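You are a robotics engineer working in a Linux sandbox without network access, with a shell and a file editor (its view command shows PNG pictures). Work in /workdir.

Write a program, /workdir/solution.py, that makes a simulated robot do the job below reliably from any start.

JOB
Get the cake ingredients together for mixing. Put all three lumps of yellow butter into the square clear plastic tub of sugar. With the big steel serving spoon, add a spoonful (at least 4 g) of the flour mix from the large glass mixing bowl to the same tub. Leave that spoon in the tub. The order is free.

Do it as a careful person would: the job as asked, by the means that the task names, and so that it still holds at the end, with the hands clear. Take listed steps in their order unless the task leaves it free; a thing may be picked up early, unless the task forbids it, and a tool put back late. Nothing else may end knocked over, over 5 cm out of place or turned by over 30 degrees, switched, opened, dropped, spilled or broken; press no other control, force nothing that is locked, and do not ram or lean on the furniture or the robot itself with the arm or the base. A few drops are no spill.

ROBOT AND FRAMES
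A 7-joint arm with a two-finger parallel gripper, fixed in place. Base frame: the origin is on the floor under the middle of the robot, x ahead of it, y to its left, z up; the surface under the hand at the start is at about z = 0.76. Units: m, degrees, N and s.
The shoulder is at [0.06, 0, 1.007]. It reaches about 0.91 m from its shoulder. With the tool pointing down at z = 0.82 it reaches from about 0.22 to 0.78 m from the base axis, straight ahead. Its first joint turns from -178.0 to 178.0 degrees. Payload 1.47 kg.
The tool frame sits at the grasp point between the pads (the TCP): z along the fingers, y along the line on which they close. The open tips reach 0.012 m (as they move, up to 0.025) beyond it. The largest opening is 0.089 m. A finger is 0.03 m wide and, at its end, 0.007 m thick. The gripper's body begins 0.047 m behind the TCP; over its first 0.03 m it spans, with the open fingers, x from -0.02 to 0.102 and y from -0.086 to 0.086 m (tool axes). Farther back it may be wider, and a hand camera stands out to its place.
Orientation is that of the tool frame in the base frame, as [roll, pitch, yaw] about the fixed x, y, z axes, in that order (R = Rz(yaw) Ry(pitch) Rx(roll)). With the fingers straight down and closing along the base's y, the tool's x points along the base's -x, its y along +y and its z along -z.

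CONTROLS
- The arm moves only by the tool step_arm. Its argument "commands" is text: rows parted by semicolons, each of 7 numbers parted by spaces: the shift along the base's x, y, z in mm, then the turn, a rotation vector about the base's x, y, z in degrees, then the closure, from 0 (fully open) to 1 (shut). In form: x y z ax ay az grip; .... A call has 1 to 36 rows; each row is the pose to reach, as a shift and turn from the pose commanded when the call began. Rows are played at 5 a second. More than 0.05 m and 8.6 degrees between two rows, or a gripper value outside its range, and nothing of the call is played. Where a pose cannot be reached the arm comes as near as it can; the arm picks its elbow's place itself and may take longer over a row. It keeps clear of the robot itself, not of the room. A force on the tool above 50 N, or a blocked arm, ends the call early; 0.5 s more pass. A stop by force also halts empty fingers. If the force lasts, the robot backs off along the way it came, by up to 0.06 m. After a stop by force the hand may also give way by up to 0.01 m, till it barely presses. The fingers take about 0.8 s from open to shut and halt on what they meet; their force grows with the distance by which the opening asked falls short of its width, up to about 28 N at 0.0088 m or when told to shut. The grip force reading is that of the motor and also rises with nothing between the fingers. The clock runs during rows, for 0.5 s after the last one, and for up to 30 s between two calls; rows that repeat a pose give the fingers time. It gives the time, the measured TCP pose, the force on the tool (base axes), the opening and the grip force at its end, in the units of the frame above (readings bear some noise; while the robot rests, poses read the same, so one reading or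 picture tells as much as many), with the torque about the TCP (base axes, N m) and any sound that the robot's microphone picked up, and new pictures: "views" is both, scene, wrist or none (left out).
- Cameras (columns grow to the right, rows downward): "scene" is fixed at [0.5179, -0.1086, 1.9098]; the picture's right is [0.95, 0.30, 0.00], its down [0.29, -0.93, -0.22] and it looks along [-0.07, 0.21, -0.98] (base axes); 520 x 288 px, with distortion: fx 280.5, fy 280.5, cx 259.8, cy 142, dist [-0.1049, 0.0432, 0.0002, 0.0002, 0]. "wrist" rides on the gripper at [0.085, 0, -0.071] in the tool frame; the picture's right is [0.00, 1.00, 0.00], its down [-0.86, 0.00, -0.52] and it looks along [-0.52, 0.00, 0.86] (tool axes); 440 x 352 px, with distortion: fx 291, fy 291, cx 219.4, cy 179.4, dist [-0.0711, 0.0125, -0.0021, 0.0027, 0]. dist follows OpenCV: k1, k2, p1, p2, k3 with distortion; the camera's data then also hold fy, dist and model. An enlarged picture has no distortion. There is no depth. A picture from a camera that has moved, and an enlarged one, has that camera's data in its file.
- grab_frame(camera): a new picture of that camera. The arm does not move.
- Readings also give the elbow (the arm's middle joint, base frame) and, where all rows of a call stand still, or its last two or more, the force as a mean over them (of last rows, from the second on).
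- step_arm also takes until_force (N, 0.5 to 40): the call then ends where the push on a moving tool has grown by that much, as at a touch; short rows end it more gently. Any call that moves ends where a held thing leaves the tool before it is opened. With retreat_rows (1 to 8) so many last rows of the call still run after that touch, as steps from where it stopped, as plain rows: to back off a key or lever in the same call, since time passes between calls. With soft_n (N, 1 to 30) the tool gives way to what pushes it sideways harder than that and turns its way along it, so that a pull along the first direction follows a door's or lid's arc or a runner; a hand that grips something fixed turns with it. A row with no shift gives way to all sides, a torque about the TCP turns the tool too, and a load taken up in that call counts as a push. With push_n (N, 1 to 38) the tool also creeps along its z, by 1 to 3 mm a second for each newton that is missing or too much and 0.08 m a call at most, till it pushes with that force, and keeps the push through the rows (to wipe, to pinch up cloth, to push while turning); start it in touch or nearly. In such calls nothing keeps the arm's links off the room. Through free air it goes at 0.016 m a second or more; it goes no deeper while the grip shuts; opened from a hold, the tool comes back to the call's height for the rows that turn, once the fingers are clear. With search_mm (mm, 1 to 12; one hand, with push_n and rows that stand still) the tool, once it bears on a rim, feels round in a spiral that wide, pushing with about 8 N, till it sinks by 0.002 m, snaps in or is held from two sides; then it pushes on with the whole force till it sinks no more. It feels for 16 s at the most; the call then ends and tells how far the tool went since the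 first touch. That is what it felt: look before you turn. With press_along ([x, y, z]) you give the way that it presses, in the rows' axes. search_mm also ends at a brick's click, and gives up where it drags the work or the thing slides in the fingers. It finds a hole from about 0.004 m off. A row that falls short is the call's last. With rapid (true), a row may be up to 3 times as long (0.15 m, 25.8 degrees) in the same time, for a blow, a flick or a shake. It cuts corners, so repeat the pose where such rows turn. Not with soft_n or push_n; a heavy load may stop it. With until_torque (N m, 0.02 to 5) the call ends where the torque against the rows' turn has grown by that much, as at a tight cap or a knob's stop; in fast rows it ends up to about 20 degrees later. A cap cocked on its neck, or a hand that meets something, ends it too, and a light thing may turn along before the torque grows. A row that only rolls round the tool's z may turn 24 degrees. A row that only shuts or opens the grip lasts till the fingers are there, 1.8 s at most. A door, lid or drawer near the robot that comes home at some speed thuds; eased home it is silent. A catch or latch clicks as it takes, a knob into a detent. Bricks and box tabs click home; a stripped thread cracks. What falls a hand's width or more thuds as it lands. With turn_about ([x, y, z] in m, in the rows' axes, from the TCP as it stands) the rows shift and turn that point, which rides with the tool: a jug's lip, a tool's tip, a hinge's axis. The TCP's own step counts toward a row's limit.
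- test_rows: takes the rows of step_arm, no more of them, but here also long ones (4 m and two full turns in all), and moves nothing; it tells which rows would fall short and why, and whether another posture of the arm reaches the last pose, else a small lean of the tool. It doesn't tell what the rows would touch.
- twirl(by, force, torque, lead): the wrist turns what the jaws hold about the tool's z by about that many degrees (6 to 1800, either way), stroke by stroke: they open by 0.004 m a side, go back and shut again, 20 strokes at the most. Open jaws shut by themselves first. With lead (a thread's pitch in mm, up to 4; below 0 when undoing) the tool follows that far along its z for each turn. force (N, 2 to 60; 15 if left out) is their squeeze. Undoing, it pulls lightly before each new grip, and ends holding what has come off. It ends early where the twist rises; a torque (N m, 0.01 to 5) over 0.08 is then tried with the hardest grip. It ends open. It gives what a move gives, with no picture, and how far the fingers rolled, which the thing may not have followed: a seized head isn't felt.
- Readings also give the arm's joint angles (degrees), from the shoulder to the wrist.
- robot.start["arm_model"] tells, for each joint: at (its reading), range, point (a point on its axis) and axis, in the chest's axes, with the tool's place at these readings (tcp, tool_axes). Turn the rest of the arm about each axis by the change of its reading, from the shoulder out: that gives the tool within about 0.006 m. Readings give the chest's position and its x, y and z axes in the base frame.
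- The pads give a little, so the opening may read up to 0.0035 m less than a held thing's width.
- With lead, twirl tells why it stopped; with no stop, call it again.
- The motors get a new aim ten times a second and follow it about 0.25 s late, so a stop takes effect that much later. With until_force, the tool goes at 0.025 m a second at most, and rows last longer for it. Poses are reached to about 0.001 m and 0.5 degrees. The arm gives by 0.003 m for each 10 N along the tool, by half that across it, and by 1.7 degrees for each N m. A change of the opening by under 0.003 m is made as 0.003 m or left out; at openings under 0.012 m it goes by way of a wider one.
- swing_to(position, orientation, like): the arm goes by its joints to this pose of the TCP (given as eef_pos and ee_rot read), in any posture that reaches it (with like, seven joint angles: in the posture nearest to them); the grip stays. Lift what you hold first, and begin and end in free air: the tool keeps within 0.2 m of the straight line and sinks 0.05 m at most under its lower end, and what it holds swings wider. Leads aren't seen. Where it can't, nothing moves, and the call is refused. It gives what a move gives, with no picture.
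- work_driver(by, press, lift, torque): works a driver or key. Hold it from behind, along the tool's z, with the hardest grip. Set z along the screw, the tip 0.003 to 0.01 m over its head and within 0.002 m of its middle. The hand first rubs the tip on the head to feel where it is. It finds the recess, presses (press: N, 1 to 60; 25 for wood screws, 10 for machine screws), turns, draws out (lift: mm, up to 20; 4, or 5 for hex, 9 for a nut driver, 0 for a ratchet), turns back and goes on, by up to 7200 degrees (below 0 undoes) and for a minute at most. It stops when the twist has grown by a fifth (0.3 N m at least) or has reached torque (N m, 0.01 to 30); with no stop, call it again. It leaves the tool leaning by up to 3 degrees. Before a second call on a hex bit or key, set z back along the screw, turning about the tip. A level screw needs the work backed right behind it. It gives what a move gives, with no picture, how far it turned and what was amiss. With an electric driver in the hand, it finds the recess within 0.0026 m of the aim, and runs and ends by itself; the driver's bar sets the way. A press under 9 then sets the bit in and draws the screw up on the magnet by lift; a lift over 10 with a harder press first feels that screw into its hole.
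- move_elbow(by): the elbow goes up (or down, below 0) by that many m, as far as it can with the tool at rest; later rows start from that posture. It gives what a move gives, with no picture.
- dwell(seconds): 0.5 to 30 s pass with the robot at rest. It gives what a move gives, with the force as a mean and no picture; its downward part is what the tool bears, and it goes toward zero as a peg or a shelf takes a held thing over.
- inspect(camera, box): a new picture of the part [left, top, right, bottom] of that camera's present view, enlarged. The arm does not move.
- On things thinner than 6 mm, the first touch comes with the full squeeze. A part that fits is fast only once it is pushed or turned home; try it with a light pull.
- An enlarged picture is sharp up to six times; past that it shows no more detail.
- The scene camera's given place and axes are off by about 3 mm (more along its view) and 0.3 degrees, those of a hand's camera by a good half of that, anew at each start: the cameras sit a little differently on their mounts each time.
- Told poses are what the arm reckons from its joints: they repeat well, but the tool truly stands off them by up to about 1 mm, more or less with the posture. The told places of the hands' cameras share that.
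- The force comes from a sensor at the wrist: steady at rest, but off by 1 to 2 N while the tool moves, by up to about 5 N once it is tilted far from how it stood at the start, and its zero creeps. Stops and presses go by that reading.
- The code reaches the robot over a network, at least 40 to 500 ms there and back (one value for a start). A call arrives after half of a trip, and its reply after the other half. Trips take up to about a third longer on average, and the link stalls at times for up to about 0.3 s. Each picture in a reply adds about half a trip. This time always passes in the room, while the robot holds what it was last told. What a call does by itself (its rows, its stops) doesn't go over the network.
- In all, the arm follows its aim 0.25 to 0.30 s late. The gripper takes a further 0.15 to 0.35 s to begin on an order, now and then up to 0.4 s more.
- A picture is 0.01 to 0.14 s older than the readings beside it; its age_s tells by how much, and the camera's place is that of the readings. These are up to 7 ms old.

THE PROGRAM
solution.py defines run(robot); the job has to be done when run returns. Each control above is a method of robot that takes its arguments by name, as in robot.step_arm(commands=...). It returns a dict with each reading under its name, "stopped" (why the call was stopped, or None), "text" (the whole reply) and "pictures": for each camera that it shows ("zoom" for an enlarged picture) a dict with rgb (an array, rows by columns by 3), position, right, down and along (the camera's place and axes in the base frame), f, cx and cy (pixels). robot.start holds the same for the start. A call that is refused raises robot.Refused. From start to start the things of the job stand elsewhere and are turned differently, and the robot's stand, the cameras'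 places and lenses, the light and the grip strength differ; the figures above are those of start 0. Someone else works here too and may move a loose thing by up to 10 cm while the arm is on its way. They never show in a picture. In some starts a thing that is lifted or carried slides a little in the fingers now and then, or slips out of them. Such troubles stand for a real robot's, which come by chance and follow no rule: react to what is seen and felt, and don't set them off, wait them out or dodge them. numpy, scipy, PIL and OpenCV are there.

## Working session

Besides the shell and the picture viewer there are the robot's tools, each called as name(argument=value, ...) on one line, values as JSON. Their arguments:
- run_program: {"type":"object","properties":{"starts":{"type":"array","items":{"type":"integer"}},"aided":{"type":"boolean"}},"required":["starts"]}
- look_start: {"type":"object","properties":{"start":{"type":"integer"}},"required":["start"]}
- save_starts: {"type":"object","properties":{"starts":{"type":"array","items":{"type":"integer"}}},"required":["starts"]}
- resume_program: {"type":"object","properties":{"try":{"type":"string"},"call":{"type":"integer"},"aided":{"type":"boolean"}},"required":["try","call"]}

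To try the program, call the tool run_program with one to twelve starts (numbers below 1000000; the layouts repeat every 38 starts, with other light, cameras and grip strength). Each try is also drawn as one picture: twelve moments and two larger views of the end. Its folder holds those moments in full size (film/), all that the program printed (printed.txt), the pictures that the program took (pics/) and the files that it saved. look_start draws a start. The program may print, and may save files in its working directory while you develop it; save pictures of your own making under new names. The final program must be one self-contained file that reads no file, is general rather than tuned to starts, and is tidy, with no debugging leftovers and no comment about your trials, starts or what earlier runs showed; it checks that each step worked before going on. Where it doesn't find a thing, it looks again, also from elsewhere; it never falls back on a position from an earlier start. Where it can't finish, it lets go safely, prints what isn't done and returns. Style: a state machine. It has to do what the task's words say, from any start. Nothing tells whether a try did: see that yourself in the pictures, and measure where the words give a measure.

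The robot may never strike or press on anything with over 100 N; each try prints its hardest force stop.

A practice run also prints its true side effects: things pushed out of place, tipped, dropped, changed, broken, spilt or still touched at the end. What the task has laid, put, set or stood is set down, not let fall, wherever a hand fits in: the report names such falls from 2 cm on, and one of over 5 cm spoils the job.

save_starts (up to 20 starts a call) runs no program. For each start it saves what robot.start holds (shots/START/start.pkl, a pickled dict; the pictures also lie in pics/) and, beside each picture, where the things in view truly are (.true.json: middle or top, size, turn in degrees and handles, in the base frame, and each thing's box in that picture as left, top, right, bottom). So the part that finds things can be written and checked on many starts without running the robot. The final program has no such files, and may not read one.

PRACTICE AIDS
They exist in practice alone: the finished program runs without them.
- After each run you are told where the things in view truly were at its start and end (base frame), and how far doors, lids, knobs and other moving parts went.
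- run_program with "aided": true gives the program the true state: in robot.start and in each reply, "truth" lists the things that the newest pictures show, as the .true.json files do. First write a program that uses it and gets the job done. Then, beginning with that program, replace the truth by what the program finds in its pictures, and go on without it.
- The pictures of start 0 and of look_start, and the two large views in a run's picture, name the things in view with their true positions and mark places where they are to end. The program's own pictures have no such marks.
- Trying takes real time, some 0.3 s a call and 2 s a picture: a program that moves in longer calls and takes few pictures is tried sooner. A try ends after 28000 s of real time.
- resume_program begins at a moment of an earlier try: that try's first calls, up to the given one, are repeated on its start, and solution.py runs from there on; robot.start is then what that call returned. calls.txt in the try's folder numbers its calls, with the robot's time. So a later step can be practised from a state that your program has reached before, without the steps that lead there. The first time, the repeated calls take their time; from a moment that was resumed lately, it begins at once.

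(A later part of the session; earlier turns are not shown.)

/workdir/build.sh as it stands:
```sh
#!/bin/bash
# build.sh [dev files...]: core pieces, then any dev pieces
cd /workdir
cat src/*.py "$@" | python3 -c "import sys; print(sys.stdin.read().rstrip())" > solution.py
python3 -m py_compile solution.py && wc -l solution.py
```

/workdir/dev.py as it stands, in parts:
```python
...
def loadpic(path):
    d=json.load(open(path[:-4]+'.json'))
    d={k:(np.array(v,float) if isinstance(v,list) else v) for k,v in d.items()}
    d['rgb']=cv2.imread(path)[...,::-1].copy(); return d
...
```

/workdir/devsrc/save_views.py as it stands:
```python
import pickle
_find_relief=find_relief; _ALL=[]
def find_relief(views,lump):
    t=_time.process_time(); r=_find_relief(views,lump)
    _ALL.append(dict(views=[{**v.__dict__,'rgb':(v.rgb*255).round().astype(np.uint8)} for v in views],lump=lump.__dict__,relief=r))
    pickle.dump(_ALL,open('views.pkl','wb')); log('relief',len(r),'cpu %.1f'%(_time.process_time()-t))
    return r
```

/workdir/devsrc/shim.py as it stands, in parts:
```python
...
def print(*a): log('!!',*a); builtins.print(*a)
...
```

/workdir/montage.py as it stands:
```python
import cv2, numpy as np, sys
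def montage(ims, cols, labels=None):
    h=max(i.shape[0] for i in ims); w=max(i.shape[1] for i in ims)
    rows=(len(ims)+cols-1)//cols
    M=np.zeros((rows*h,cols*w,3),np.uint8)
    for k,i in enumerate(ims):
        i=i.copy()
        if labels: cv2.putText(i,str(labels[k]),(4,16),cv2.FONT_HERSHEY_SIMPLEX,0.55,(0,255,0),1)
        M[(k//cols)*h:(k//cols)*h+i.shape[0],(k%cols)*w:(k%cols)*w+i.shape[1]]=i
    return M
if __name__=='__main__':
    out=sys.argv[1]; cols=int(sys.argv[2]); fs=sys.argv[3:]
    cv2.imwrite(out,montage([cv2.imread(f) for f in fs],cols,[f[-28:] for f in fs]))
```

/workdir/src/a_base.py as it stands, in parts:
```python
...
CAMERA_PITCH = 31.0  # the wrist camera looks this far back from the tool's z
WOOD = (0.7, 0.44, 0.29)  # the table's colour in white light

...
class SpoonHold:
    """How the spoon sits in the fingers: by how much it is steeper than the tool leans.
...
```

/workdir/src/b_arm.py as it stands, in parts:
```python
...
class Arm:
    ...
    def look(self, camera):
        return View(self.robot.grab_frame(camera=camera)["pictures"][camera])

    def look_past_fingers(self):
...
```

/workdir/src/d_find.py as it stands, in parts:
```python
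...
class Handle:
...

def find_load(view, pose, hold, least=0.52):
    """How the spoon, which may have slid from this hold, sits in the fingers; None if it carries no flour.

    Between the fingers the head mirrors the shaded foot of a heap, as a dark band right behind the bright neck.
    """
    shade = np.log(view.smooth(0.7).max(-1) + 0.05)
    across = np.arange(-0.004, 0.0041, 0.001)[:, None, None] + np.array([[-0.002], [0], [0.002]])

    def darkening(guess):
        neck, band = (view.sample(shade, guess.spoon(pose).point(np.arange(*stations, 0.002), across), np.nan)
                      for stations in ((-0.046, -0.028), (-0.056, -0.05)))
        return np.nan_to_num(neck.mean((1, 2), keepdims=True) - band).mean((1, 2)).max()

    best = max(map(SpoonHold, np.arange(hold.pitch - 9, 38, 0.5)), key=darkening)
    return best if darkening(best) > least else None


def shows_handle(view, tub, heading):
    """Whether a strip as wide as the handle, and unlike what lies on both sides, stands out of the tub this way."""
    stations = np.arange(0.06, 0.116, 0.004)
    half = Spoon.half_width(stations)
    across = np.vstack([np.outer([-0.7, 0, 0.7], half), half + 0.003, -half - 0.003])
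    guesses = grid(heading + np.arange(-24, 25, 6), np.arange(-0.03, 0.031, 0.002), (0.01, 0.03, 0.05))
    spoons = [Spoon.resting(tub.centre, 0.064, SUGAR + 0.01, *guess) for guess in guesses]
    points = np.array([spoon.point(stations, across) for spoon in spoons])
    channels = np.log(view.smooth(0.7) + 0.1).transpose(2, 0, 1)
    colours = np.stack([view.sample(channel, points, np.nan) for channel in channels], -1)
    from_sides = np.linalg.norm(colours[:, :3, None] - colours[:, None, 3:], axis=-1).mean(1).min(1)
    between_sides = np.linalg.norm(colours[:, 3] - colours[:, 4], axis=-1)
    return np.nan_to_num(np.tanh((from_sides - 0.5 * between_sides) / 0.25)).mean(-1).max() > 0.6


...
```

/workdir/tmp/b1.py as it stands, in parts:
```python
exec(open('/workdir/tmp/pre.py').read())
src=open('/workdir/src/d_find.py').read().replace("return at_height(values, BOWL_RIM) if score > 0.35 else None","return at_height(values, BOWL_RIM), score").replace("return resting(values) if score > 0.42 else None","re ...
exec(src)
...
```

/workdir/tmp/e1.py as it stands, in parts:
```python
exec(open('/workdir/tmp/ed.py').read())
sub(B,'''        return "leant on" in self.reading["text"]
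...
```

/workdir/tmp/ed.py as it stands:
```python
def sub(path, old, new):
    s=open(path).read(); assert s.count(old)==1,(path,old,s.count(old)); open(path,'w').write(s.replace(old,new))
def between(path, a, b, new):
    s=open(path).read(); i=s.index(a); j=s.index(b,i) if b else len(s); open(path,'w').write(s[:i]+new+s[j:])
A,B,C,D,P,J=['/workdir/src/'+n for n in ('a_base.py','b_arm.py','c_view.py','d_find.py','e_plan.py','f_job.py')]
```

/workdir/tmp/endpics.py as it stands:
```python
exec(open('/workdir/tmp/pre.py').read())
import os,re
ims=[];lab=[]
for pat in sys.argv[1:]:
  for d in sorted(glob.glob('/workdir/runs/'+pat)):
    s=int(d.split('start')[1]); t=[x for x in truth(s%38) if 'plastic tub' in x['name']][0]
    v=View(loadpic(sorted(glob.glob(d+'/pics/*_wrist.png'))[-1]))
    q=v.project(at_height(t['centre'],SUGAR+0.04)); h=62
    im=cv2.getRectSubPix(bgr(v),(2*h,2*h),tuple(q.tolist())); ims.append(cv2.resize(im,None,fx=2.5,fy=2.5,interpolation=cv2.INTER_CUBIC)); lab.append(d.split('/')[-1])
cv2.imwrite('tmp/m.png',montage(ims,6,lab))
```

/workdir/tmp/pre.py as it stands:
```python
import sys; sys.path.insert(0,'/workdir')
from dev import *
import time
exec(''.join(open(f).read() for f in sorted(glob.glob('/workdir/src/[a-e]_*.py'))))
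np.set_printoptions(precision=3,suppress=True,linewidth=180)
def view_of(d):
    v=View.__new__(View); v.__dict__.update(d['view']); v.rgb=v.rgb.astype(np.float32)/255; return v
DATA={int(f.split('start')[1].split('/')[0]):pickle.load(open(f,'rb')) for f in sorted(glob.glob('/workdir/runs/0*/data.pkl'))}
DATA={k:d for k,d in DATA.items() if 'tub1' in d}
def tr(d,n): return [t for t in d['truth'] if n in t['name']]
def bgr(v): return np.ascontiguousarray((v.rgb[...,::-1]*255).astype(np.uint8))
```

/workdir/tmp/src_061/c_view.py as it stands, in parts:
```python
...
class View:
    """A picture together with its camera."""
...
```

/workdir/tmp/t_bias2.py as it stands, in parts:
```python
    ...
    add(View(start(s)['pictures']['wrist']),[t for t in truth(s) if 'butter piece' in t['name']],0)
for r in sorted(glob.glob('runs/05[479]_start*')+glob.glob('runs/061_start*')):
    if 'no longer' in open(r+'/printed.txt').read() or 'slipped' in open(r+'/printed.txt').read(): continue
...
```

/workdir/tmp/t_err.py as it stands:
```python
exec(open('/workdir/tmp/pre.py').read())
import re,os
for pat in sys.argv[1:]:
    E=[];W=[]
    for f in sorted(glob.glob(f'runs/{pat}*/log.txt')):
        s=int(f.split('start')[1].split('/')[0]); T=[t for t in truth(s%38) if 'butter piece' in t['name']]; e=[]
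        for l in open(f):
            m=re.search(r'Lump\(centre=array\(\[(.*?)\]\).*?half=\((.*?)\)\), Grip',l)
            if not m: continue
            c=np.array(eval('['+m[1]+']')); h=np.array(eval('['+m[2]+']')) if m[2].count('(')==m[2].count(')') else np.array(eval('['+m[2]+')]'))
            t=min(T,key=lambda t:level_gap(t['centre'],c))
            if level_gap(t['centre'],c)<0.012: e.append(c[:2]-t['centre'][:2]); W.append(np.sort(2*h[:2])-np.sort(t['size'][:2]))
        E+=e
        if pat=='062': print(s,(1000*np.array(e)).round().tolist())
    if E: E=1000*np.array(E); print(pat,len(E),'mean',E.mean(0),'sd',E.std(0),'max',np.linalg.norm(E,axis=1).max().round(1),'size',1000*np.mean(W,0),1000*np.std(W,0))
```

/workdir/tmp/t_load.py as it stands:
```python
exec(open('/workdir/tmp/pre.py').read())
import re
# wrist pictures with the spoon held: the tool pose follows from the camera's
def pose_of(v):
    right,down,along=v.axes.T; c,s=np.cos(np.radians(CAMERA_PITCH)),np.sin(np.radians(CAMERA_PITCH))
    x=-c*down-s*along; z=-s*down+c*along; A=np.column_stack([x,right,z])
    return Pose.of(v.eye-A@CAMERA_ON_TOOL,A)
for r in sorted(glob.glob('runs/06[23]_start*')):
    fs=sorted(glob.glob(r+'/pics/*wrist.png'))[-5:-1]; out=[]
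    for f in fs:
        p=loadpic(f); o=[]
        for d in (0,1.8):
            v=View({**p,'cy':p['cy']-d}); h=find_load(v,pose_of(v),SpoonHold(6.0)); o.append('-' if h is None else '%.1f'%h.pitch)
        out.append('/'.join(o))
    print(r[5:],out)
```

```bash
cd /workdir; cat > tmp/t_load2.py <<'E'
exec(open('/workdir/tmp/t_load.py').read().split('for r in')[0])
import inspect
src=open('/workdir/src/d_find.py').read(); i=src.index('def find_load'); j=src.index('def shows_handle')
exec(src[i:j].replace('find_load','dark').replace('return best if darkening(best) > least else None','return darkening(best)'))
R=[];N=[]
for r in sorted(glob.glob('runs/05[479]_start*')+glob.glob('runs/06[123]_start*')):
    fs=sorted(glob.glob(r+'/pics/*wrist.png'))[-5:-1]; out=[]
    for f in fs:
        p=loadpic(f)
        out.append([dark(v,pose_of(v),SpoonHold(6.0)) for v in (View({**p,'cy':p['cy']-d}) for d in (0,1.8))])
    R.append(out); N.append(r)
R=np.array(R); print(len(R))
for k,n in enumerate(('scoop','level','carry','poured')): print(n,np.percentile(R[:,k],[0,3,10,50,90,100],axis=0).T.round(2).tolist())
for i in np.argsort(R[:,:3,0].min(1))[:8]: print(N[i],R[i].round(2).tolist())
E
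python tmp/t_load2.py
```

```text
66
scoop [[0.79, 0.81, 0.89, 1.18, 1.34, 1.53], [0.79, 0.83, 0.9, 1.18, 1.36, 1.55]]
level [[0.52, 0.71, 0.77, 1.15, 1.44, 1.56], [0.52, 0.7, 0.77, 1.15, 1.45, 1.58]]
carry [[0.56, 0.68, 0.78, 1.14, 1.42, 1.65], [0.55, 0.69, 0.78, 1.14, 1.44, 1.65]]
poured [[0.09, 0.1, 0.12, 0.17, 0.24, 0.41], [0.1, 0.11, 0.12, 0.17, 0.25, 0.39]]
runs/063_start256 [[0.7900000214576721, 0.7900000214576721], [0.5199999809265137, 0.5199999809265137], [0.5600000023841858, 0.550000011920929], [0.10000000149011612, 0.10000000149011612]]
runs/057_start217 [[0.8799999952316284, 0.8799999952316284], [0.7099999785423279, 0.699999988079071], [0.6700000166893005, 0.6899999976158142], [0.25, 0.25]]
runs/054_start206 [[1.1799999475479126, 1.1699999570846558], [0.6899999976158142, 0.6800000071525574], [0.6800000071525574, 0.6700000166893005], [0.23000000417232513, 0.23000000417232513]]
runs/059_start226 [[1.190000057220459, 1.1799999475479126], [0.8600000143051147, 0.8799999952316284], [0.7200000286102295, 0.7200000286102295], [0.18000000715255737, 0.18000000715255737]]
runs/063_start253 [[0.8999999761581421, 0.8999999761581421], [0.7300000190734863, 0.7200000286102295], [0.7300000190734863, 0.7200000286102295], [0.1899999976158142, 0.20000000298023224]]
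runs/061_start245 [[0.9900000095367432, 0.9700000286102295], [0.8199999928474426, 0.8199999928474426], [0.7300000190734863, 0.7300000190734863], [0.2199999988079071, 0.20999999344348907]]
runs/057_start215 [[1.190000057220459, 1.190000057220459], [0.7300000190734863, 0.7300000190734863], [0.9599999785423279, 0.949999988079071], [0.10000000149011612, 0.10999999940395355]]
runs/057_start213 [[0.8899999856948853, 0.8999999761581421], [0.7400000095367432, 0.75], [0.8399999737739563, 0.8399999737739563], [0.12999999523162842, 0.14000000059604645]]
```

```bash
cd /workdir; python - <<'E'
import glob,cv2,numpy as np
from montage import montage
ims=[];lab=[]
for r in ('063_start256','063_start253','062_start246'):
    for f in sorted(glob.glob(f'runs/{r}/pics/*wrist.png'))[-5:-1]:
        ims.append(cv2.resize(cv2.imread(f)[130:330,120:320],None,fx=1.6,fy=1.6,interpolation=cv2.INTER_CUBIC)); lab.append(r[-3:]+f[-14:-10])
cv2.imwrite('tmp/m.png',montage(ims,4,lab))
E
grep -A12 'STATE scoop' runs/063_start256/log.txt | cut -c1-200; ls devsrc; head -40 devsrc/weigh*.py 2>/dev/null
```

```text
STATE scoop cpu 88.7
  184 step_arm t463.3 p[0.6889, -0.0095, 0.8873] rot[179.9, 0.6, 6.1] F[0.1, 0.0, -0.9] gap 0.0088 sq 28.1 ask 0.0000 q[2, 36, -4, 80, 2, 65, -8] 
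  185 grab_frame wrist
   -> SpoonHold(pitch=np.float64(10.0))
STATE level_spoon cpu 89.0
  186 step_arm t470.5 p[0.6527, 0.0588, 0.975] rot[179.8, 7.9, 59.5] F[0.0, -0.1, -0.7] gap 0.0088 sq 28.0 ask 0.0000 q[5, 29, 4, 75, -8, 80, -49] 
  187 grab_frame wrist
   -> SpoonHold(pitch=np.float64(10.5))
STATE carry_spoon cpu 90.1
  188 step_arm t475.5 p[0.6375, 0.2989, 0.9753] rot[-179.9, 8.2, 59.6] F[0.3, -0.1, -0.9] gap 0.0088 sq 28.3 ask 0.0000 q[26, 53, 8, 36, -10, 99, -29] 
  189 grab_frame wrist
   -> (Tub(centre=array([0.604, 0.244, 0.902]), yaw=np.float64(17.138958428317366)), SpoonHold(pitch=np.float64(10.5)))
STATE pour cpu 91.6
collect.py
collect2.py
cram.py
force_refill.py
resume_check.py
resume_lump.py
save_views.py
shim.py
spoon_only.py
weigh.py

def SETUP(job):
    global SETTLE
    job.lumps_in=3
    k=int(1e4*job.robot.start['pictures']['scene']['rgb'].mean())%4
    SETTLE=(14,24,30,36)[k]; builtins.print('SETTLE',SETTLE)
def _stop(self): builtins.print('tilt',self.hold.spoon(self.arm.pose).tilt); return None
Job.pour=_stop
```

View /workdir/tmp/m.png

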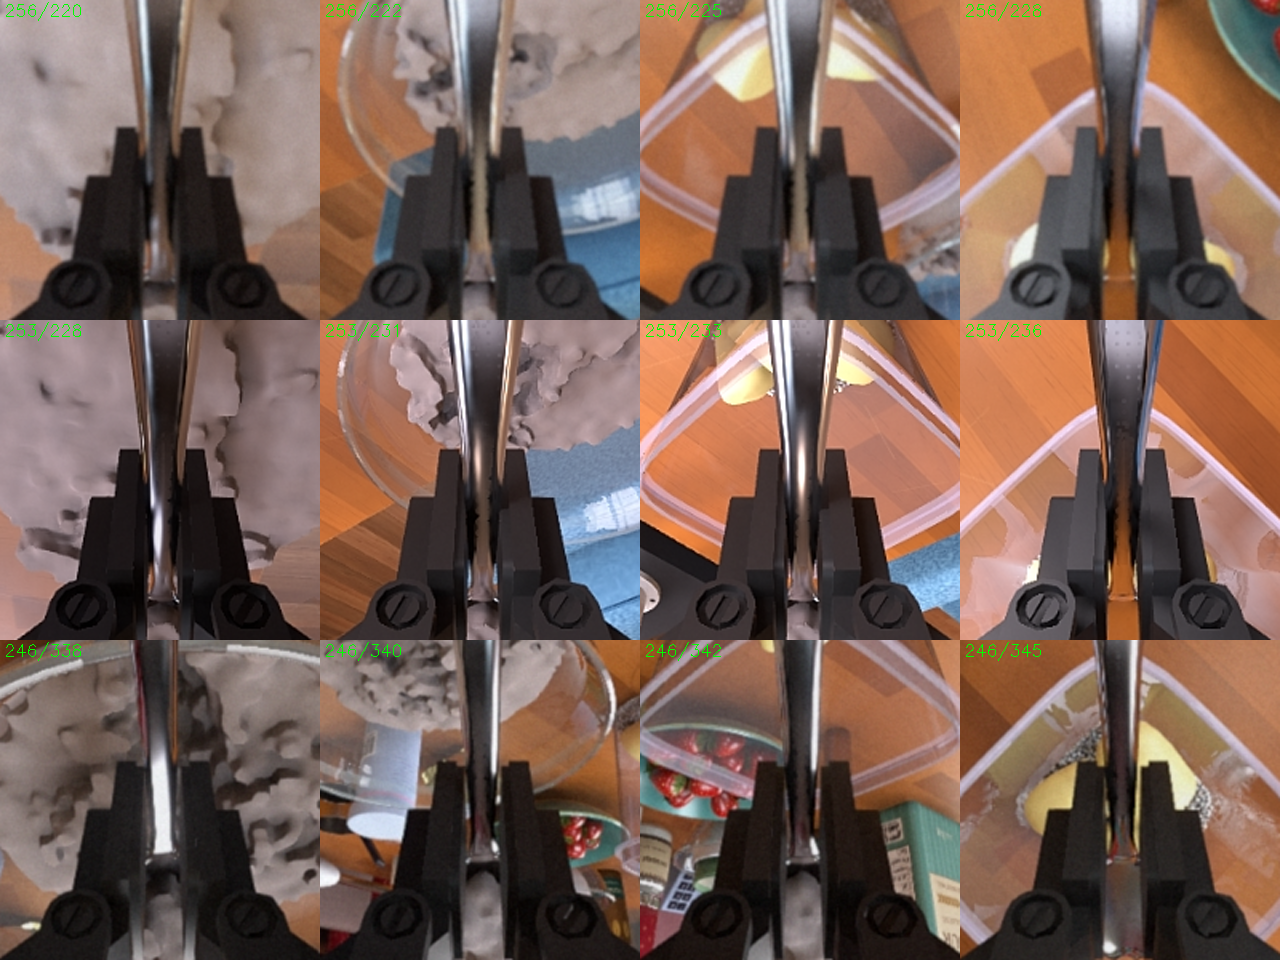

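```bash
cd /workdir; python - <<'E'
exec(open('tmp/ed.py').read())
sub(A,'''WOOD = (0.7''','''CAMERA_RISE = 1.8  # px by which it shows things higher than its data have them
WOOD = (0.7''')
sub(B,'''        return View(self.robot.grab_frame(camera=camera)["pictures"][camera])
''','''        picture = self.robot.grab_frame(camera=camera)["pictures"][camera]
        return View({**picture, "cy": picture["cy"] - CAMERA_RISE} if camera == "wrist" else picture)
''')
E
./build.sh devsrc/shim.py devsrc/save_views.py
```

```text
1741 solution.py
```

run_program(starts=[262,263,264,265,266,267,268,269,270,271,273,310])

```text
start 262: the program ran to its end; ended at 439 s after 192 calls; force stops 0; side effects: none; picture: runs/064_start262/film.png
truly, at the start (base frame, m): butter piece middle [0.598, 0.402, 0.784], turned -29.0 degrees; clear plastic tub middle [0.678, 0.144, 0.831], turned 112.0 degrees; butter piece middle [0.602, 0.478, 0.789], turned 23.0 degrees; butter piece middle [0.596, 0.298, 0.782], turned 64.0 degrees; steel serving spoon middle [0.752, -0.06, 0.833], turned -173.0 degrees; large glass mixing bowl middle [0.704, -0.067, 0.813], turned -90.0 degrees
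truly, at the end (base frame, m): butter piece middle [0.652, 0.153, 0.821], turned -9.0 degrees; clear plastic tub middle [0.678, 0.143, 0.831], turned 112.0 degrees; butter piece middle [0.683, 0.171, 0.792], turned -123.0 degrees; butter piece middle [0.692, 0.119, 0.794], turned 36.0 degrees; steel serving spoon middle [0.693, 0.172, 0.868], turned -114.0 degrees; large glass mixing bowl middle [0.704, -0.067, 0.813], turned -90.0 degrees; salt mill plunger middle [0.768, 0.35, 0.878], slid to -0.0 (shut 0.0, open 0.016); baking powder lid middle [0.844, 0.002, 0.857], turned -105.0 degrees; steel salt mill middle [0.768, 0.35, 0.812], turned -90.0 degrees; white baking powder tub middle [0.844, 0.002, 0.81], turned -105.0 degrees; strawberry middle [0.826, 0.26, 0.781], turned 8.0 degrees; strawberry middle [0.867, 0.214, 0.788], turned -168.0 degrees; strawberry middle [0.847, 0.228, 0.78], turned -134.0 degrees; gold butter wrapper middle [0.848, 0.101, 0.788], turned -112.0 degrees; strawberry middle [0.898, 0.24, 0.804], turned -108.0 degrees; strawberry middle [0.864, 0.249, 0.784], turned -62.0 degrees
truly, parts that move: salt mill plunger slides from 0 (shut) to 16 (open) mm: -0 at the start, -0 to -0 on the way, -0 at the end
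Done: the butter, a spoonful of flour and the spoon are in the tub.

start 263: the program ran to its end; ended at 432 s after 183 calls; force stops 0; side effects: none; picture: runs/064_start263/film.png
truly, at the start (base frame, m): butter piece middle [0.393, 0.229, 0.784], turned 121.0 degrees; clear plastic tub middle [0.468, 0.021, 0.831], turned -72.0 degrees; butter piece middle [0.586, 0.208, 0.789], turned 132.0 degrees; butter piece middle [0.72, 0.19, 0.782], turned -94.0 degrees; steel serving spoon middle [0.652, -0.31, 0.833], turned -173.0 degrees; large glass mixing bowl middle [0.604, -0.317, 0.813], turned -90.0 degrees; salt mill plunger middle [0.668, 0.1, 0.878], slid to -0.0 (shut 0.0, open 0.016); steel salt mill middle [0.668, 0.1, 0.812], turned -90.0 degrees
truly, at the end (base frame, m): butter piece middle [0.493, 0.013, 0.797], turned 48.0 degrees; clear plastic tub middle [0.468, 0.02, 0.831], turned -72.0 degrees; butter piece middle [0.456, 0.004, 0.804], turned 174.0 degrees; butter piece middle [0.434, 0.035, 0.8], turned -120.0 degrees; steel serving spoon middle [0.452, -0.01, 0.867], turned 64.0 degrees; large glass mixing bowl middle [0.604, -0.317, 0.813], turned -90.0 degrees; salt mill plunger middle [0.668, 0.1, 0.878], slid to -0.0 (shut 0.0, open 0.016); steel salt mill middle [0.668, 0.1, 0.812], turned -90.0 degrees; strawberry middle [0.726, 0.01, 0.781], turned 8.0 degrees; strawberry middle [0.73, 0.054, 0.781], turned 33.0 degrees; strawberry middle [0.756, 0.051, 0.797], turned -40.0 degrees; strawberry middle [0.744, 0.028, 0.784], turned 71.0 degrees; strawberry middle [0.747, -0.022, 0.78], turned -134.0 degrees; strawberry middle [0.777, 0.025, 0.804], turned 44.0 degrees; strawberry middle [0.764,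 -0.001, 0.784], turned -62.0 degrees; strawberry middle [0.756, 0.078, 0.78], turned -70.0 degrees
truly, parts that move: salt mill plunger slides from 0 (shut) to 16 (open) mm: -0 at the start, -0 to -0 on the way, -0 at the end
Done: the butter, a spoonful of flour and the spoon are in the tub.

start 264: the program ran to its end; ended at 533 s after 230 calls; force stops 0; side effects: none; picture: runs/064_start264/film.png
truly, at the start (base frame, m): butter piece middle [0.307, 0.346, 0.784], turned 166.0 degrees; clear plastic tub middle [0.445, 0.113, 0.831], turned 156.0 degrees; butter piece middle [0.31, 0.501, 0.789], turned 146.0 degrees; butter piece middle [0.518, 0.329, 0.782], turned -21.0 degrees; steel serving spoon middle [0.702, -0.06, 0.833], turned -173.0 degrees; large glass mixing bowl middle [0.654, -0.067, 0.813], turned -90.0 degrees
truly, at the end (base frame, m): butter piece middle [0.458, 0.121, 0.792], turned -179.0 degrees; clear plastic tub middle [0.445, 0.113, 0.831], turned 156.0 degrees; butter piece middle [0.464, 0.091, 0.828], turned 108.0 degrees; butter piece middle [0.42, 0.1, 0.796], turned -75.0 degrees; steel serving spoon middle [0.456, 0.083, 0.865], turned 109.0 degrees; large glass mixing bowl middle [0.654, -0.067, 0.813], turned -90.0 degrees; salt mill plunger middle [0.718, 0.351, 0.878], slid to -0.0 (shut 0.0, open 0.016); baking powder lid middle [0.794, 0.002, 0.857], turned -105.0 degrees
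truly, parts that move: salt mill plunger slides from 0 (shut) to 16 (open) mm: -0 at the start, -0 to -0 on the way, -0 at the end
grip_lump: the lump is no longer where it was seen
grip_lump: the lump is no longer where it was seen
Done: the butter, a spoonful of flour and the spoon are in the tub.

start 265: the program ran to its end; ended at 401 s after 182 calls; force stops 0; side effects: none; picture: runs/064_start265/film.png
truly, at the start (base frame, m): butter piece middle [0.435, -0.626, 0.784], turned 59.0 degrees; clear plastic tub middle [0.219, -0.635, 0.831], turned 170.0 degrees; butter piece middle [0.634, -0.611, 0.789], turned 170.0 degrees; butter piece middle [0.367, -0.638, 0.782], turned 93.0 degrees; steel serving spoon middle [-0.01, -0.702, 0.833], turned 97.0 degrees; large glass mixing bowl middle [-0.017, -0.654, 0.813], turned 180.0 degrees
truly, at the end (base frame, m): butter piece middle [0.243, -0.613, 0.796], turned 91.0 degrees; clear plastic tub middle [0.219, -0.634, 0.831], turned 170.0 degrees; butter piece middle [0.191, -0.629, 0.798], turned 155.0 degrees; butter piece middle [0.222, -0.644, 0.797], turned 56.0 degrees; steel serving spoon middle [0.185, -0.657, 0.879], turned 33.0 degrees; large glass mixing bowl middle [-0.017, -0.654, 0.813], turned 180.0 degrees; salt mill plunger middle [0.4, -0.718, 0.878], slid to -0.0 (shut 0.0, open 0.016); baking powder lid middle [0.051, -0.794, 0.857], turned 165.0 degrees; steel salt mill middle [0.4, -0.718, 0.812], turned 180.0 degrees; strawberry middle [0.31, -0.776, 0.781], turned -82.0 degrees; strawberry middle [0.277, -0.797, 0.78], turned 136.0 degrees; strawberry middle [0.264, -0.817, 0.788], turned 102.0 degrees; strawberry middle [0.325, -0.827, 0.804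], turned -46.0 degrees; strawberry middle [0.328, -0.794, 0.784], turned -19.0 degrees; strawberry middle [0.29, -0.848, 0.804], turned 162.0 degrees; strawberry middle [0.299, -0.814, 0.784], turned -152.0 degrees
truly, parts that move: salt mill plunger slides from 0 (shut) to 16 (open) mm: -0 at the start, -0 to -0 on the way, -0 at the end; kitchen scale tare button slides from 0 (shut) to 2 (open) mm: -0 at the start, -0 to -0 on the way, -0 at the end
Done: the butter, a spoonful of flour and the spoon are in the tub.

start 266: the program ran to its end; ended at 375 s after 180 calls; force stops 0; side effects: none; picture: runs/064_start266/film.png
truly, at the start (base frame, m): butter piece middle [0.321, 0.377, 0.784], turned 103.0 degrees; clear plastic tub middle [0.593, 0.16, 0.831], turned 107.0 degrees; butter piece middle [0.673, 0.537, 0.789], turned -97.0 degrees; butter piece middle [0.437, 0.208, 0.782], turned -145.0 degrees; steel serving spoon middle [0.702, -0.06, 0.833], turned -173.0 degrees; large glass mixing bowl middle [0.654, -0.067, 0.813], turned -90.0 degrees; salt mill plunger middle [0.718, 0.35, 0.878], slid to -0.0 (shut 0.0, open 0.016); steel salt mill middle [0.718, 0.35, 0.812], turned -90.0 degrees
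truly, at the end (base frame, m): butter piece middle [0.598, 0.173, 0.787], turned 157.0 degrees; clear plastic tub middle [0.593, 0.159, 0.831], turned 107.0 degrees; butter piece middle [0.583, 0.14, 0.802], turned -86.0 degrees; butter piece middle [0.623, 0.17, 0.821], turned 138.0 degrees; steel serving spoon middle [0.623, 0.145, 0.87], turned 153.0 degrees; large glass mixing bowl middle [0.654, -0.067, 0.813], turned -90.0 degrees; salt mill plunger middle [0.718, 0.35, 0.878], slid to -0.0 (shut 0.0, open 0.016); baking powder lid middle [0.794, 0.002, 0.857], turned -105.0 degrees; steel salt mill middle [0.718, 0.35, 0.812], turned -90.0 degrees; strawberry middle [0.776, 0.26, 0.781], turned 8.0 degrees; strawberry middle [0.797, 0.228, 0.78], turned -134.0 degrees; strawberry middle [0.817, 0.214, 0.788], turned -168.0 degrees; strawberry middle [0.794, 0.278, 0.784], turned 71.0 degrees; white baking powder tub middle [0.794, 0.002, 0.81], turned -105.0 degrees; gold butter wrapper middle [0.798, 0.101, 0.788], turned -112.0 degrees; strawberry middle [0.814, 0.249, 0.784], turned -62.0 degrees
truly, parts that move: salt mill plunger slides from 0 (shut) to 16 (open) mm: -0 at the start, -0 to -0 on the way, -0 at the end; kitchen scale tare button slides from 0 (shut) to 2 (open) mm: -0 at the start, -0 to -0 on the way, -0 at the end
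Done: the butter, a spoonful of flour and the spoon are in the tub.

start 267: the program ran to its end; ended at 405 s after 193 calls; force stops 0; side effects: none; picture: runs/064_start267/film.png
truly, at the start (base frame, m): butter piece middle [0.582, 0.056, 0.784], turned 80.0 degrees; clear plastic tub middle [0.564, 0.229, 0.831], turned 91.0 degrees; butter piece middle [0.426, 0.171, 0.789], turned 54.0 degrees; butter piece middle [0.507, 0.385, 0.782], turned 13.0 degrees; steel serving spoon middle [0.702, -0.11, 0.833], turned -173.0 degrees; large glass mixing bowl middle [0.654, -0.117, 0.813], turned -90.0 degrees
truly, at the end (base frame, m): butter piece middle [0.536, 0.249, 0.798], turned -131.0 degrees; clear plastic tub middle [0.562, 0.228, 0.831], turned 91.0 degrees; butter piece middle [0.586, 0.228, 0.799], turned 143.0 degrees; butter piece middle [0.544, 0.197, 0.793], turned 148.0 degrees; steel serving spoon middle [0.592, 0.255, 0.879], turned -135.0 degrees; large glass mixing bowl middle [0.654, -0.117, 0.813], turned -90.0 degrees; salt mill plunger middle [0.718, 0.3, 0.878], slid to -0.0 (shut 0.0, open 0.016); steel salt mill middle [0.718, 0.3, 0.812], turned -90.0 degrees; strawberry middle [0.776, 0.21, 0.781], turned 8.0 degrees; strawberry middle [0.78, 0.254, 0.781], turned 33.0 degrees; strawberry middle [0.807, 0.251, 0.797], turned -40.0 degrees; strawberry middle [0.794, 0.228, 0.784], turned 71.0 degrees; strawberry middle [0.827, 0.225, 0.804], turned 44.0 degrees; strawberry middle [0.797, 0.178, 0.78], turned -134.0 degrees; strawberry middle [0.814, 0.199, 0.784], turned -62.0 degrees; strawberry middle [0.806, 0.278, 0.78], turned -70.0 degrees
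truly, parts that move: salt mill plunger slides from 0 (shut) to 16 (open) mm: -0 at the start, -0 to -0 on the way, -0 at the end
grip_lump: the held thing slipped
Done: the butter, a spoonful of flour and the spoon are in the tub.

start 268: the program ran to its end; ended at 455 s after 206 calls; force stops 0; side effects: none; picture: runs/064_start268/film.png
truly, at the start (base frame, m): butter piece middle [0.562, 0.408, 0.784], turned 121.0 degrees; clear plastic tub middle [0.496, 0.191, 0.831], turned 58.0 degrees; butter piece middle [0.316, 0.279, 0.789], turned -64.0 degrees; butter piece middle [0.655, 0.262, 0.782], turned -24.0 degrees; steel serving spoon middle [0.702, -0.11, 0.833], turned -173.0 degrees; large glass mixing bowl middle [0.654, -0.117, 0.813], turned -90.0 degrees
truly, at the end (base frame, m): butter piece middle [0.482, 0.222, 0.795], turned 16.0 degrees; clear plastic tub middle [0.496, 0.192, 0.831], turned 57.0 degrees; butter piece middle [0.519, 0.193, 0.812], turned -61.0 degrees; butter piece middle [0.497, 0.174, 0.789], turned 74.0 degrees; steel serving spoon middle [0.529, 0.195, 0.869], turned -170.0 degrees; large glass mixing bowl middle [0.654, -0.117, 0.813], turned -90.0 degrees; salt mill plunger middle [0.718, 0.3, 0.878], slid to -0.0 (shut 0.0, open 0.016); steel salt mill middle [0.718, 0.3, 0.812], turned -90.0 degrees; strawberry middle [0.776, 0.21, 0.781], turned 8.0 degrees; strawberry middle [0.78, 0.254, 0.781], turned 33.0 degrees; strawberry middle [0.794, 0.228, 0.784], turned 71.0 degrees; strawberry middle [0.807, 0.251, 0.797], turned -40.0 degrees; strawberry middle [0.797, 0.178, 0.78], turned -134.0 degrees
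truly, parts that move: salt mill plunger slides from 0 (shut) to 16 (open) mm: -0 at the start, -0 to -0 on the way, -0 at the end
grip_lump: the lump is no longer where it was seen
Done: the butter, a spoonful of flour and the spoon are in the tub.

start 269: the program ran to its end; ended at 378 s after 184 calls; force stops 0; side effects: none; picture: runs/064_start269/film.png
truly, at the start (base frame, m): butter piece middle [0.565, 0.407, 0.784], turned 69.0 degrees; clear plastic tub middle [0.555, 0.093, 0.831], turned 40.0 degrees; butter piece middle [0.49, 0.414, 0.789], turned 73.0 degrees; butter piece middle [0.621, 0.222, 0.782], turned -11.0 degrees; steel serving spoon middle [0.702, -0.11, 0.833], turned -173.0 degrees; large glass mixing bowl middle [0.654, -0.117, 0.813], turned -90.0 degrees
truly, at the end (base frame, m): butter piece middle [0.553, 0.064, 0.822], turned 84.0 degrees; clear plastic tub middle [0.554, 0.093, 0.831], turned 40.0 degrees; butter piece middle [0.54, 0.101, 0.797], turned 139.0 degrees; butter piece middle [0.58, 0.083, 0.796], turned -76.0 degrees; steel serving spoon middle [0.552, 0.06, 0.868], turned 85.0 degrees; large glass mixing bowl middle [0.654, -0.117, 0.813], turned -90.0 degrees; salt mill plunger middle [0.718, 0.3, 0.878], slid to -0.0 (shut 0.0, open 0.016); baking powder lid middle [0.794, -0.048, 0.857], turned -105.0 degrees; steel salt mill middle [0.718, 0.3, 0.812], turned -90.0 degrees; strawberry middle [0.776, 0.21, 0.781], turned 8.0 degrees; white baking powder tub middle [0.794, -0.048, 0.81], turned -105.0 degrees; strawberry middle [0.797, 0.178, 0.78], turned -134.0 degrees; gold butter wrapper middle [0.798, 0.051, 0.788], turned -112.0 degrees; strawberry middle [0.817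, 0.164, 0.788], turned -168.0 degrees; strawberry middle [0.794, 0.228, 0.784], turned 71.0 degrees; strawberry middle [0.814, 0.199, 0.784], turned -62.0 degrees
truly, parts that move: salt mill plunger slides from 0 (shut) to 16 (open) mm: -0 at the start, -0 to -0 on the way, -0 at the end
Done: the butter, a spoonful of flour and the spoon are in the tub.

start 270: the program ran to its end; ended at 429 s after 192 calls; force stops 0; side effects: none; picture: runs/064_start270/film.png
truly, at the start (base frame, m): butter piece middle [0.583, 0.293, 0.784], turned 139.0 degrees; clear plastic tub middle [0.472, 0.168, 0.831], turned 78.0 degrees; butter piece middle [0.505, 0.639, 0.789], turned 1.0 degrees; butter piece middle [0.629, 0.406, 0.782], turned -102.0 degrees; steel serving spoon middle [0.702, -0.06, 0.833], turned -173.0 degrees; large glass mixing bowl middle [0.654, -0.067, 0.813], turned -90.0 degrees
truly, at the end (base frame, m): butter piece middle [0.442, 0.146, 0.794], turned 92.0 degrees; clear plastic tub middle [0.471, 0.168, 0.831], turned 78.0 degrees; butter piece middle [0.492, 0.174, 0.788], turned 167.0 degrees; butter piece middle [0.445, 0.192, 0.797], turned -61.0 degrees; steel serving spoon middle [0.452, 0.195, 0.867], turned -59.0 degrees; large glass mixing bowl middle [0.654, -0.067, 0.813], turned -90.0 degrees; salt mill plunger middle [0.718, 0.35, 0.878], slid to -0.0 (shut 0.0, open 0.016); steel salt mill middle [0.718, 0.35, 0.812], turned -90.0 degrees; baking powder lid middle [0.794, 0.002, 0.857], turned -105.0 degrees
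truly, parts that move: salt mill plunger slides from 0 (shut) to 16 (open) mm: -0 at the start, -0 to -0 on the way, -0 at the end; kitchen scale tare button slides from 0 (shut) to 2 (open) mm: -0 at the start, -0 to -0 on the way, -0 at the end
Done: the butter, a spoonful of flour and the spoon are in the tub.

start 271: the program ran to its end; ended at 393 s after 174 calls; force stops 0; side effects: none; picture: runs/064_start271/film.png
truly, at the start (base frame, m): butter piece middle [0.671, 0.375, 0.784], turned -32.0 degrees; clear plastic tub middle [0.531, 0.201, 0.831], turned -45.0 degrees; butter piece middle [0.729, 0.296, 0.789], turned -2.0 degrees; butter piece middle [0.585, 0.582, 0.782], turned 121.0 degrees; steel serving spoon middle [0.752, -0.01, 0.833], turned -173.0 degrees; large glass mixing bowl middle [0.704, -0.017, 0.813], turned -90.0 degrees
truly, at the end (base frame, m): butter piece middle [0.556, 0.178, 0.794], turned 119.0 degrees; clear plastic tub middle [0.531, 0.201, 0.831], turned -45.0 degrees; butter piece middle [0.497, 0.197, 0.822], turned 56.0 degrees; butter piece middle [0.534, 0.207, 0.789], turned 101.0 degrees; steel serving spoon middle [0.533, 0.166, 0.868], turned 92.0 degrees; large glass mixing bowl middle [0.704, -0.017, 0.813], turned -90.0 degrees; salt mill plunger middle [0.768, 0.4, 0.878], slid to -0.0 (shut 0.0, open 0.016); baking powder lid middle [0.844, 0.052, 0.857], turned -105.0 degrees; steel salt mill middle [0.768, 0.4, 0.812], turned -90.0 degrees
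truly, parts that move: salt mill plunger slides from 0 (shut) to 16 (open) mm: -0 at the start, -0 to -0 on the way, -0 at the end
Done: the butter, a spoonful of flour and the spoon are in the tub.

start 273: the program ran to its end; ended at 416 s after 182 calls; force stops 0; side effects: none; picture: runs/064_start273/film.png
truly, at the start (base frame, m): butter piece middle [0.362, 0.347, 0.784], turned -140.0 degrees; clear plastic tub middle [0.505, 0.09, 0.831], turned 122.0 degrees; butter piece middle [0.672, 0.167, 0.789], turned 75.0 degrees; butter piece middle [0.51, 0.286, 0.782], turned 70.0 degrees; steel serving spoon middle [0.702, -0.11, 0.833], turned -173.0 degrees; large glass mixing bowl middle [0.654, -0.117, 0.813], turned -90.0 degrees
truly, at the end (base frame, m): butter piece middle [0.488, 0.065, 0.828], turned -98.0 degrees; clear plastic tub middle [0.507, 0.09, 0.831], turned 122.0 degrees; butter piece middle [0.54, 0.087, 0.808], turned 80.0 degrees; butter piece middle [0.491, 0.089, 0.791], turned -20.0 degrees; steel serving spoon middle [0.499, 0.058, 0.868], turned 79.0 degrees; large glass mixing bowl middle [0.654, -0.117, 0.813], turned -90.0 degrees; salt mill plunger middle [0.718, 0.301, 0.878], slid to -0.0 (shut 0.0, open 0.016); baking powder lid middle [0.794, -0.048, 0.857], turned -105.0 degrees; steel salt mill middle [0.718, 0.301, 0.812], turned -90.0 degrees; strawberry middle [0.776, 0.21, 0.781], turned 8.0 degrees; white baking powder tub middle [0.794, -0.048, 0.81], turned -105.0 degrees; strawberry middle [0.797, 0.178, 0.78], turned -134.0 degrees
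truly, parts that move: salt mill plunger slides from 0 (shut) to 16 (open) mm: -0 at the start, -0 to -0 on the way, -0 at the end
Done: the butter, a spoonful of flour and the spoon are in the tub.

start 310: the program ran to its end; ended at 383 s after 184 calls; force stops 0; side effects: none; picture: runs/064_start310/film.png
truly, at the start (base frame, m): butter piece middle [0.275, 0.17, 0.784], turned 104.0 degrees; clear plastic tub middle [0.532, -0.023, 0.831], turned 73.0 degrees; butter piece middle [0.641, 0.013, 0.789], turned -4.0 degrees; butter piece middle [0.764, 0.285, 0.782], turned -143.0 degrees; steel serving spoon middle [0.702, -0.26, 0.833], turned -173.0 degrees; large glass mixing bowl middle [0.654, -0.267, 0.813], turned -90.0 degrees
truly, at the end (base frame, m): butter piece middle [0.544, -0.045, 0.802], turned 21.0 degrees; clear plastic tub middle [0.532, -0.023, 0.831], turned 73.0 degrees; butter piece middle [0.518, -0.002, 0.794], turned -67.0 degrees; butter piece middle [0.568, -0.002, 0.805], turned -118.0 degrees; steel serving spoon middle [0.562, -0.007, 0.868], turned -152.0 degrees; large glass mixing bowl middle [0.654, -0.267, 0.813], turned -90.0 degrees; salt mill plunger middle [0.718, 0.15, 0.878], slid to -0.0 (shut 0.0, open 0.016); steel salt mill middle [0.718, 0.15, 0.812], turned -90.0 degrees; baking powder lid middle [0.794, -0.198, 0.857], turned -105.0 degrees; strawberry middle [0.776, 0.06, 0.781], turned 8.0 degrees; strawberry middle [0.797, 0.028, 0.78], turned -134.0 degrees; strawberry middle [0.794, 0.078, 0.784], turned 71.0 degrees; strawberry middle [0.817, 0.014, 0.788], turned -168.0 degrees; strawberry middle [0.78, 0.104, 0.781], turned 33.0 degrees; strawberry middle [0.806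, 0.101, 0.797], turned -40.0 degrees; strawberry middle [0.814, 0.049, 0.784], turned -62.0 degrees
truly, parts that move: salt mill plunger slides from 0 (shut) to 16 (open) mm: -0 at the start, -0 to -0 on the way, -0 at the end
Done: the butter, a spoonful of flour and the spoon are in the tub.
```

```bash
cd /workdir && ls && wc -l src/*.py && awk 'length>120 {print FILENAME": "FNR}' src/*.py; cat build.sh; python tmp/endpics.py '064*'; python tmp/t_err.py 064 | tail -30
```

```text
__pycache__
build.sh
dev.py
devsrc
exp1.py
exp2.py
exp3.py
exp4.py
exp5.py
exp6.py
lib.py
log.txt
montage.py
pics
runs
shots
solution.py
src
start0
tmp
  326 src/a_base.py
  260 src/b_arm.py
  156 src/c_view.py
  305 src/d_find.py
  226 src/e_plan.py
  419 src/f_job.py
 1692 total
#!/bin/bash
# build.sh [dev files...]: core pieces, then any dev pieces
cd /workdir
cat src/*.py "$@" | python3 -c "import sys; print(sys.stdin.read().rstrip())" > solution.py
python3 -m py_compile solution.py && wc -l solution.py
064 38 mean [0.079 1.553] sd [2.082 1.915] max 7.6 size [ 0.879 -0.329] [2.68  1.537]
```

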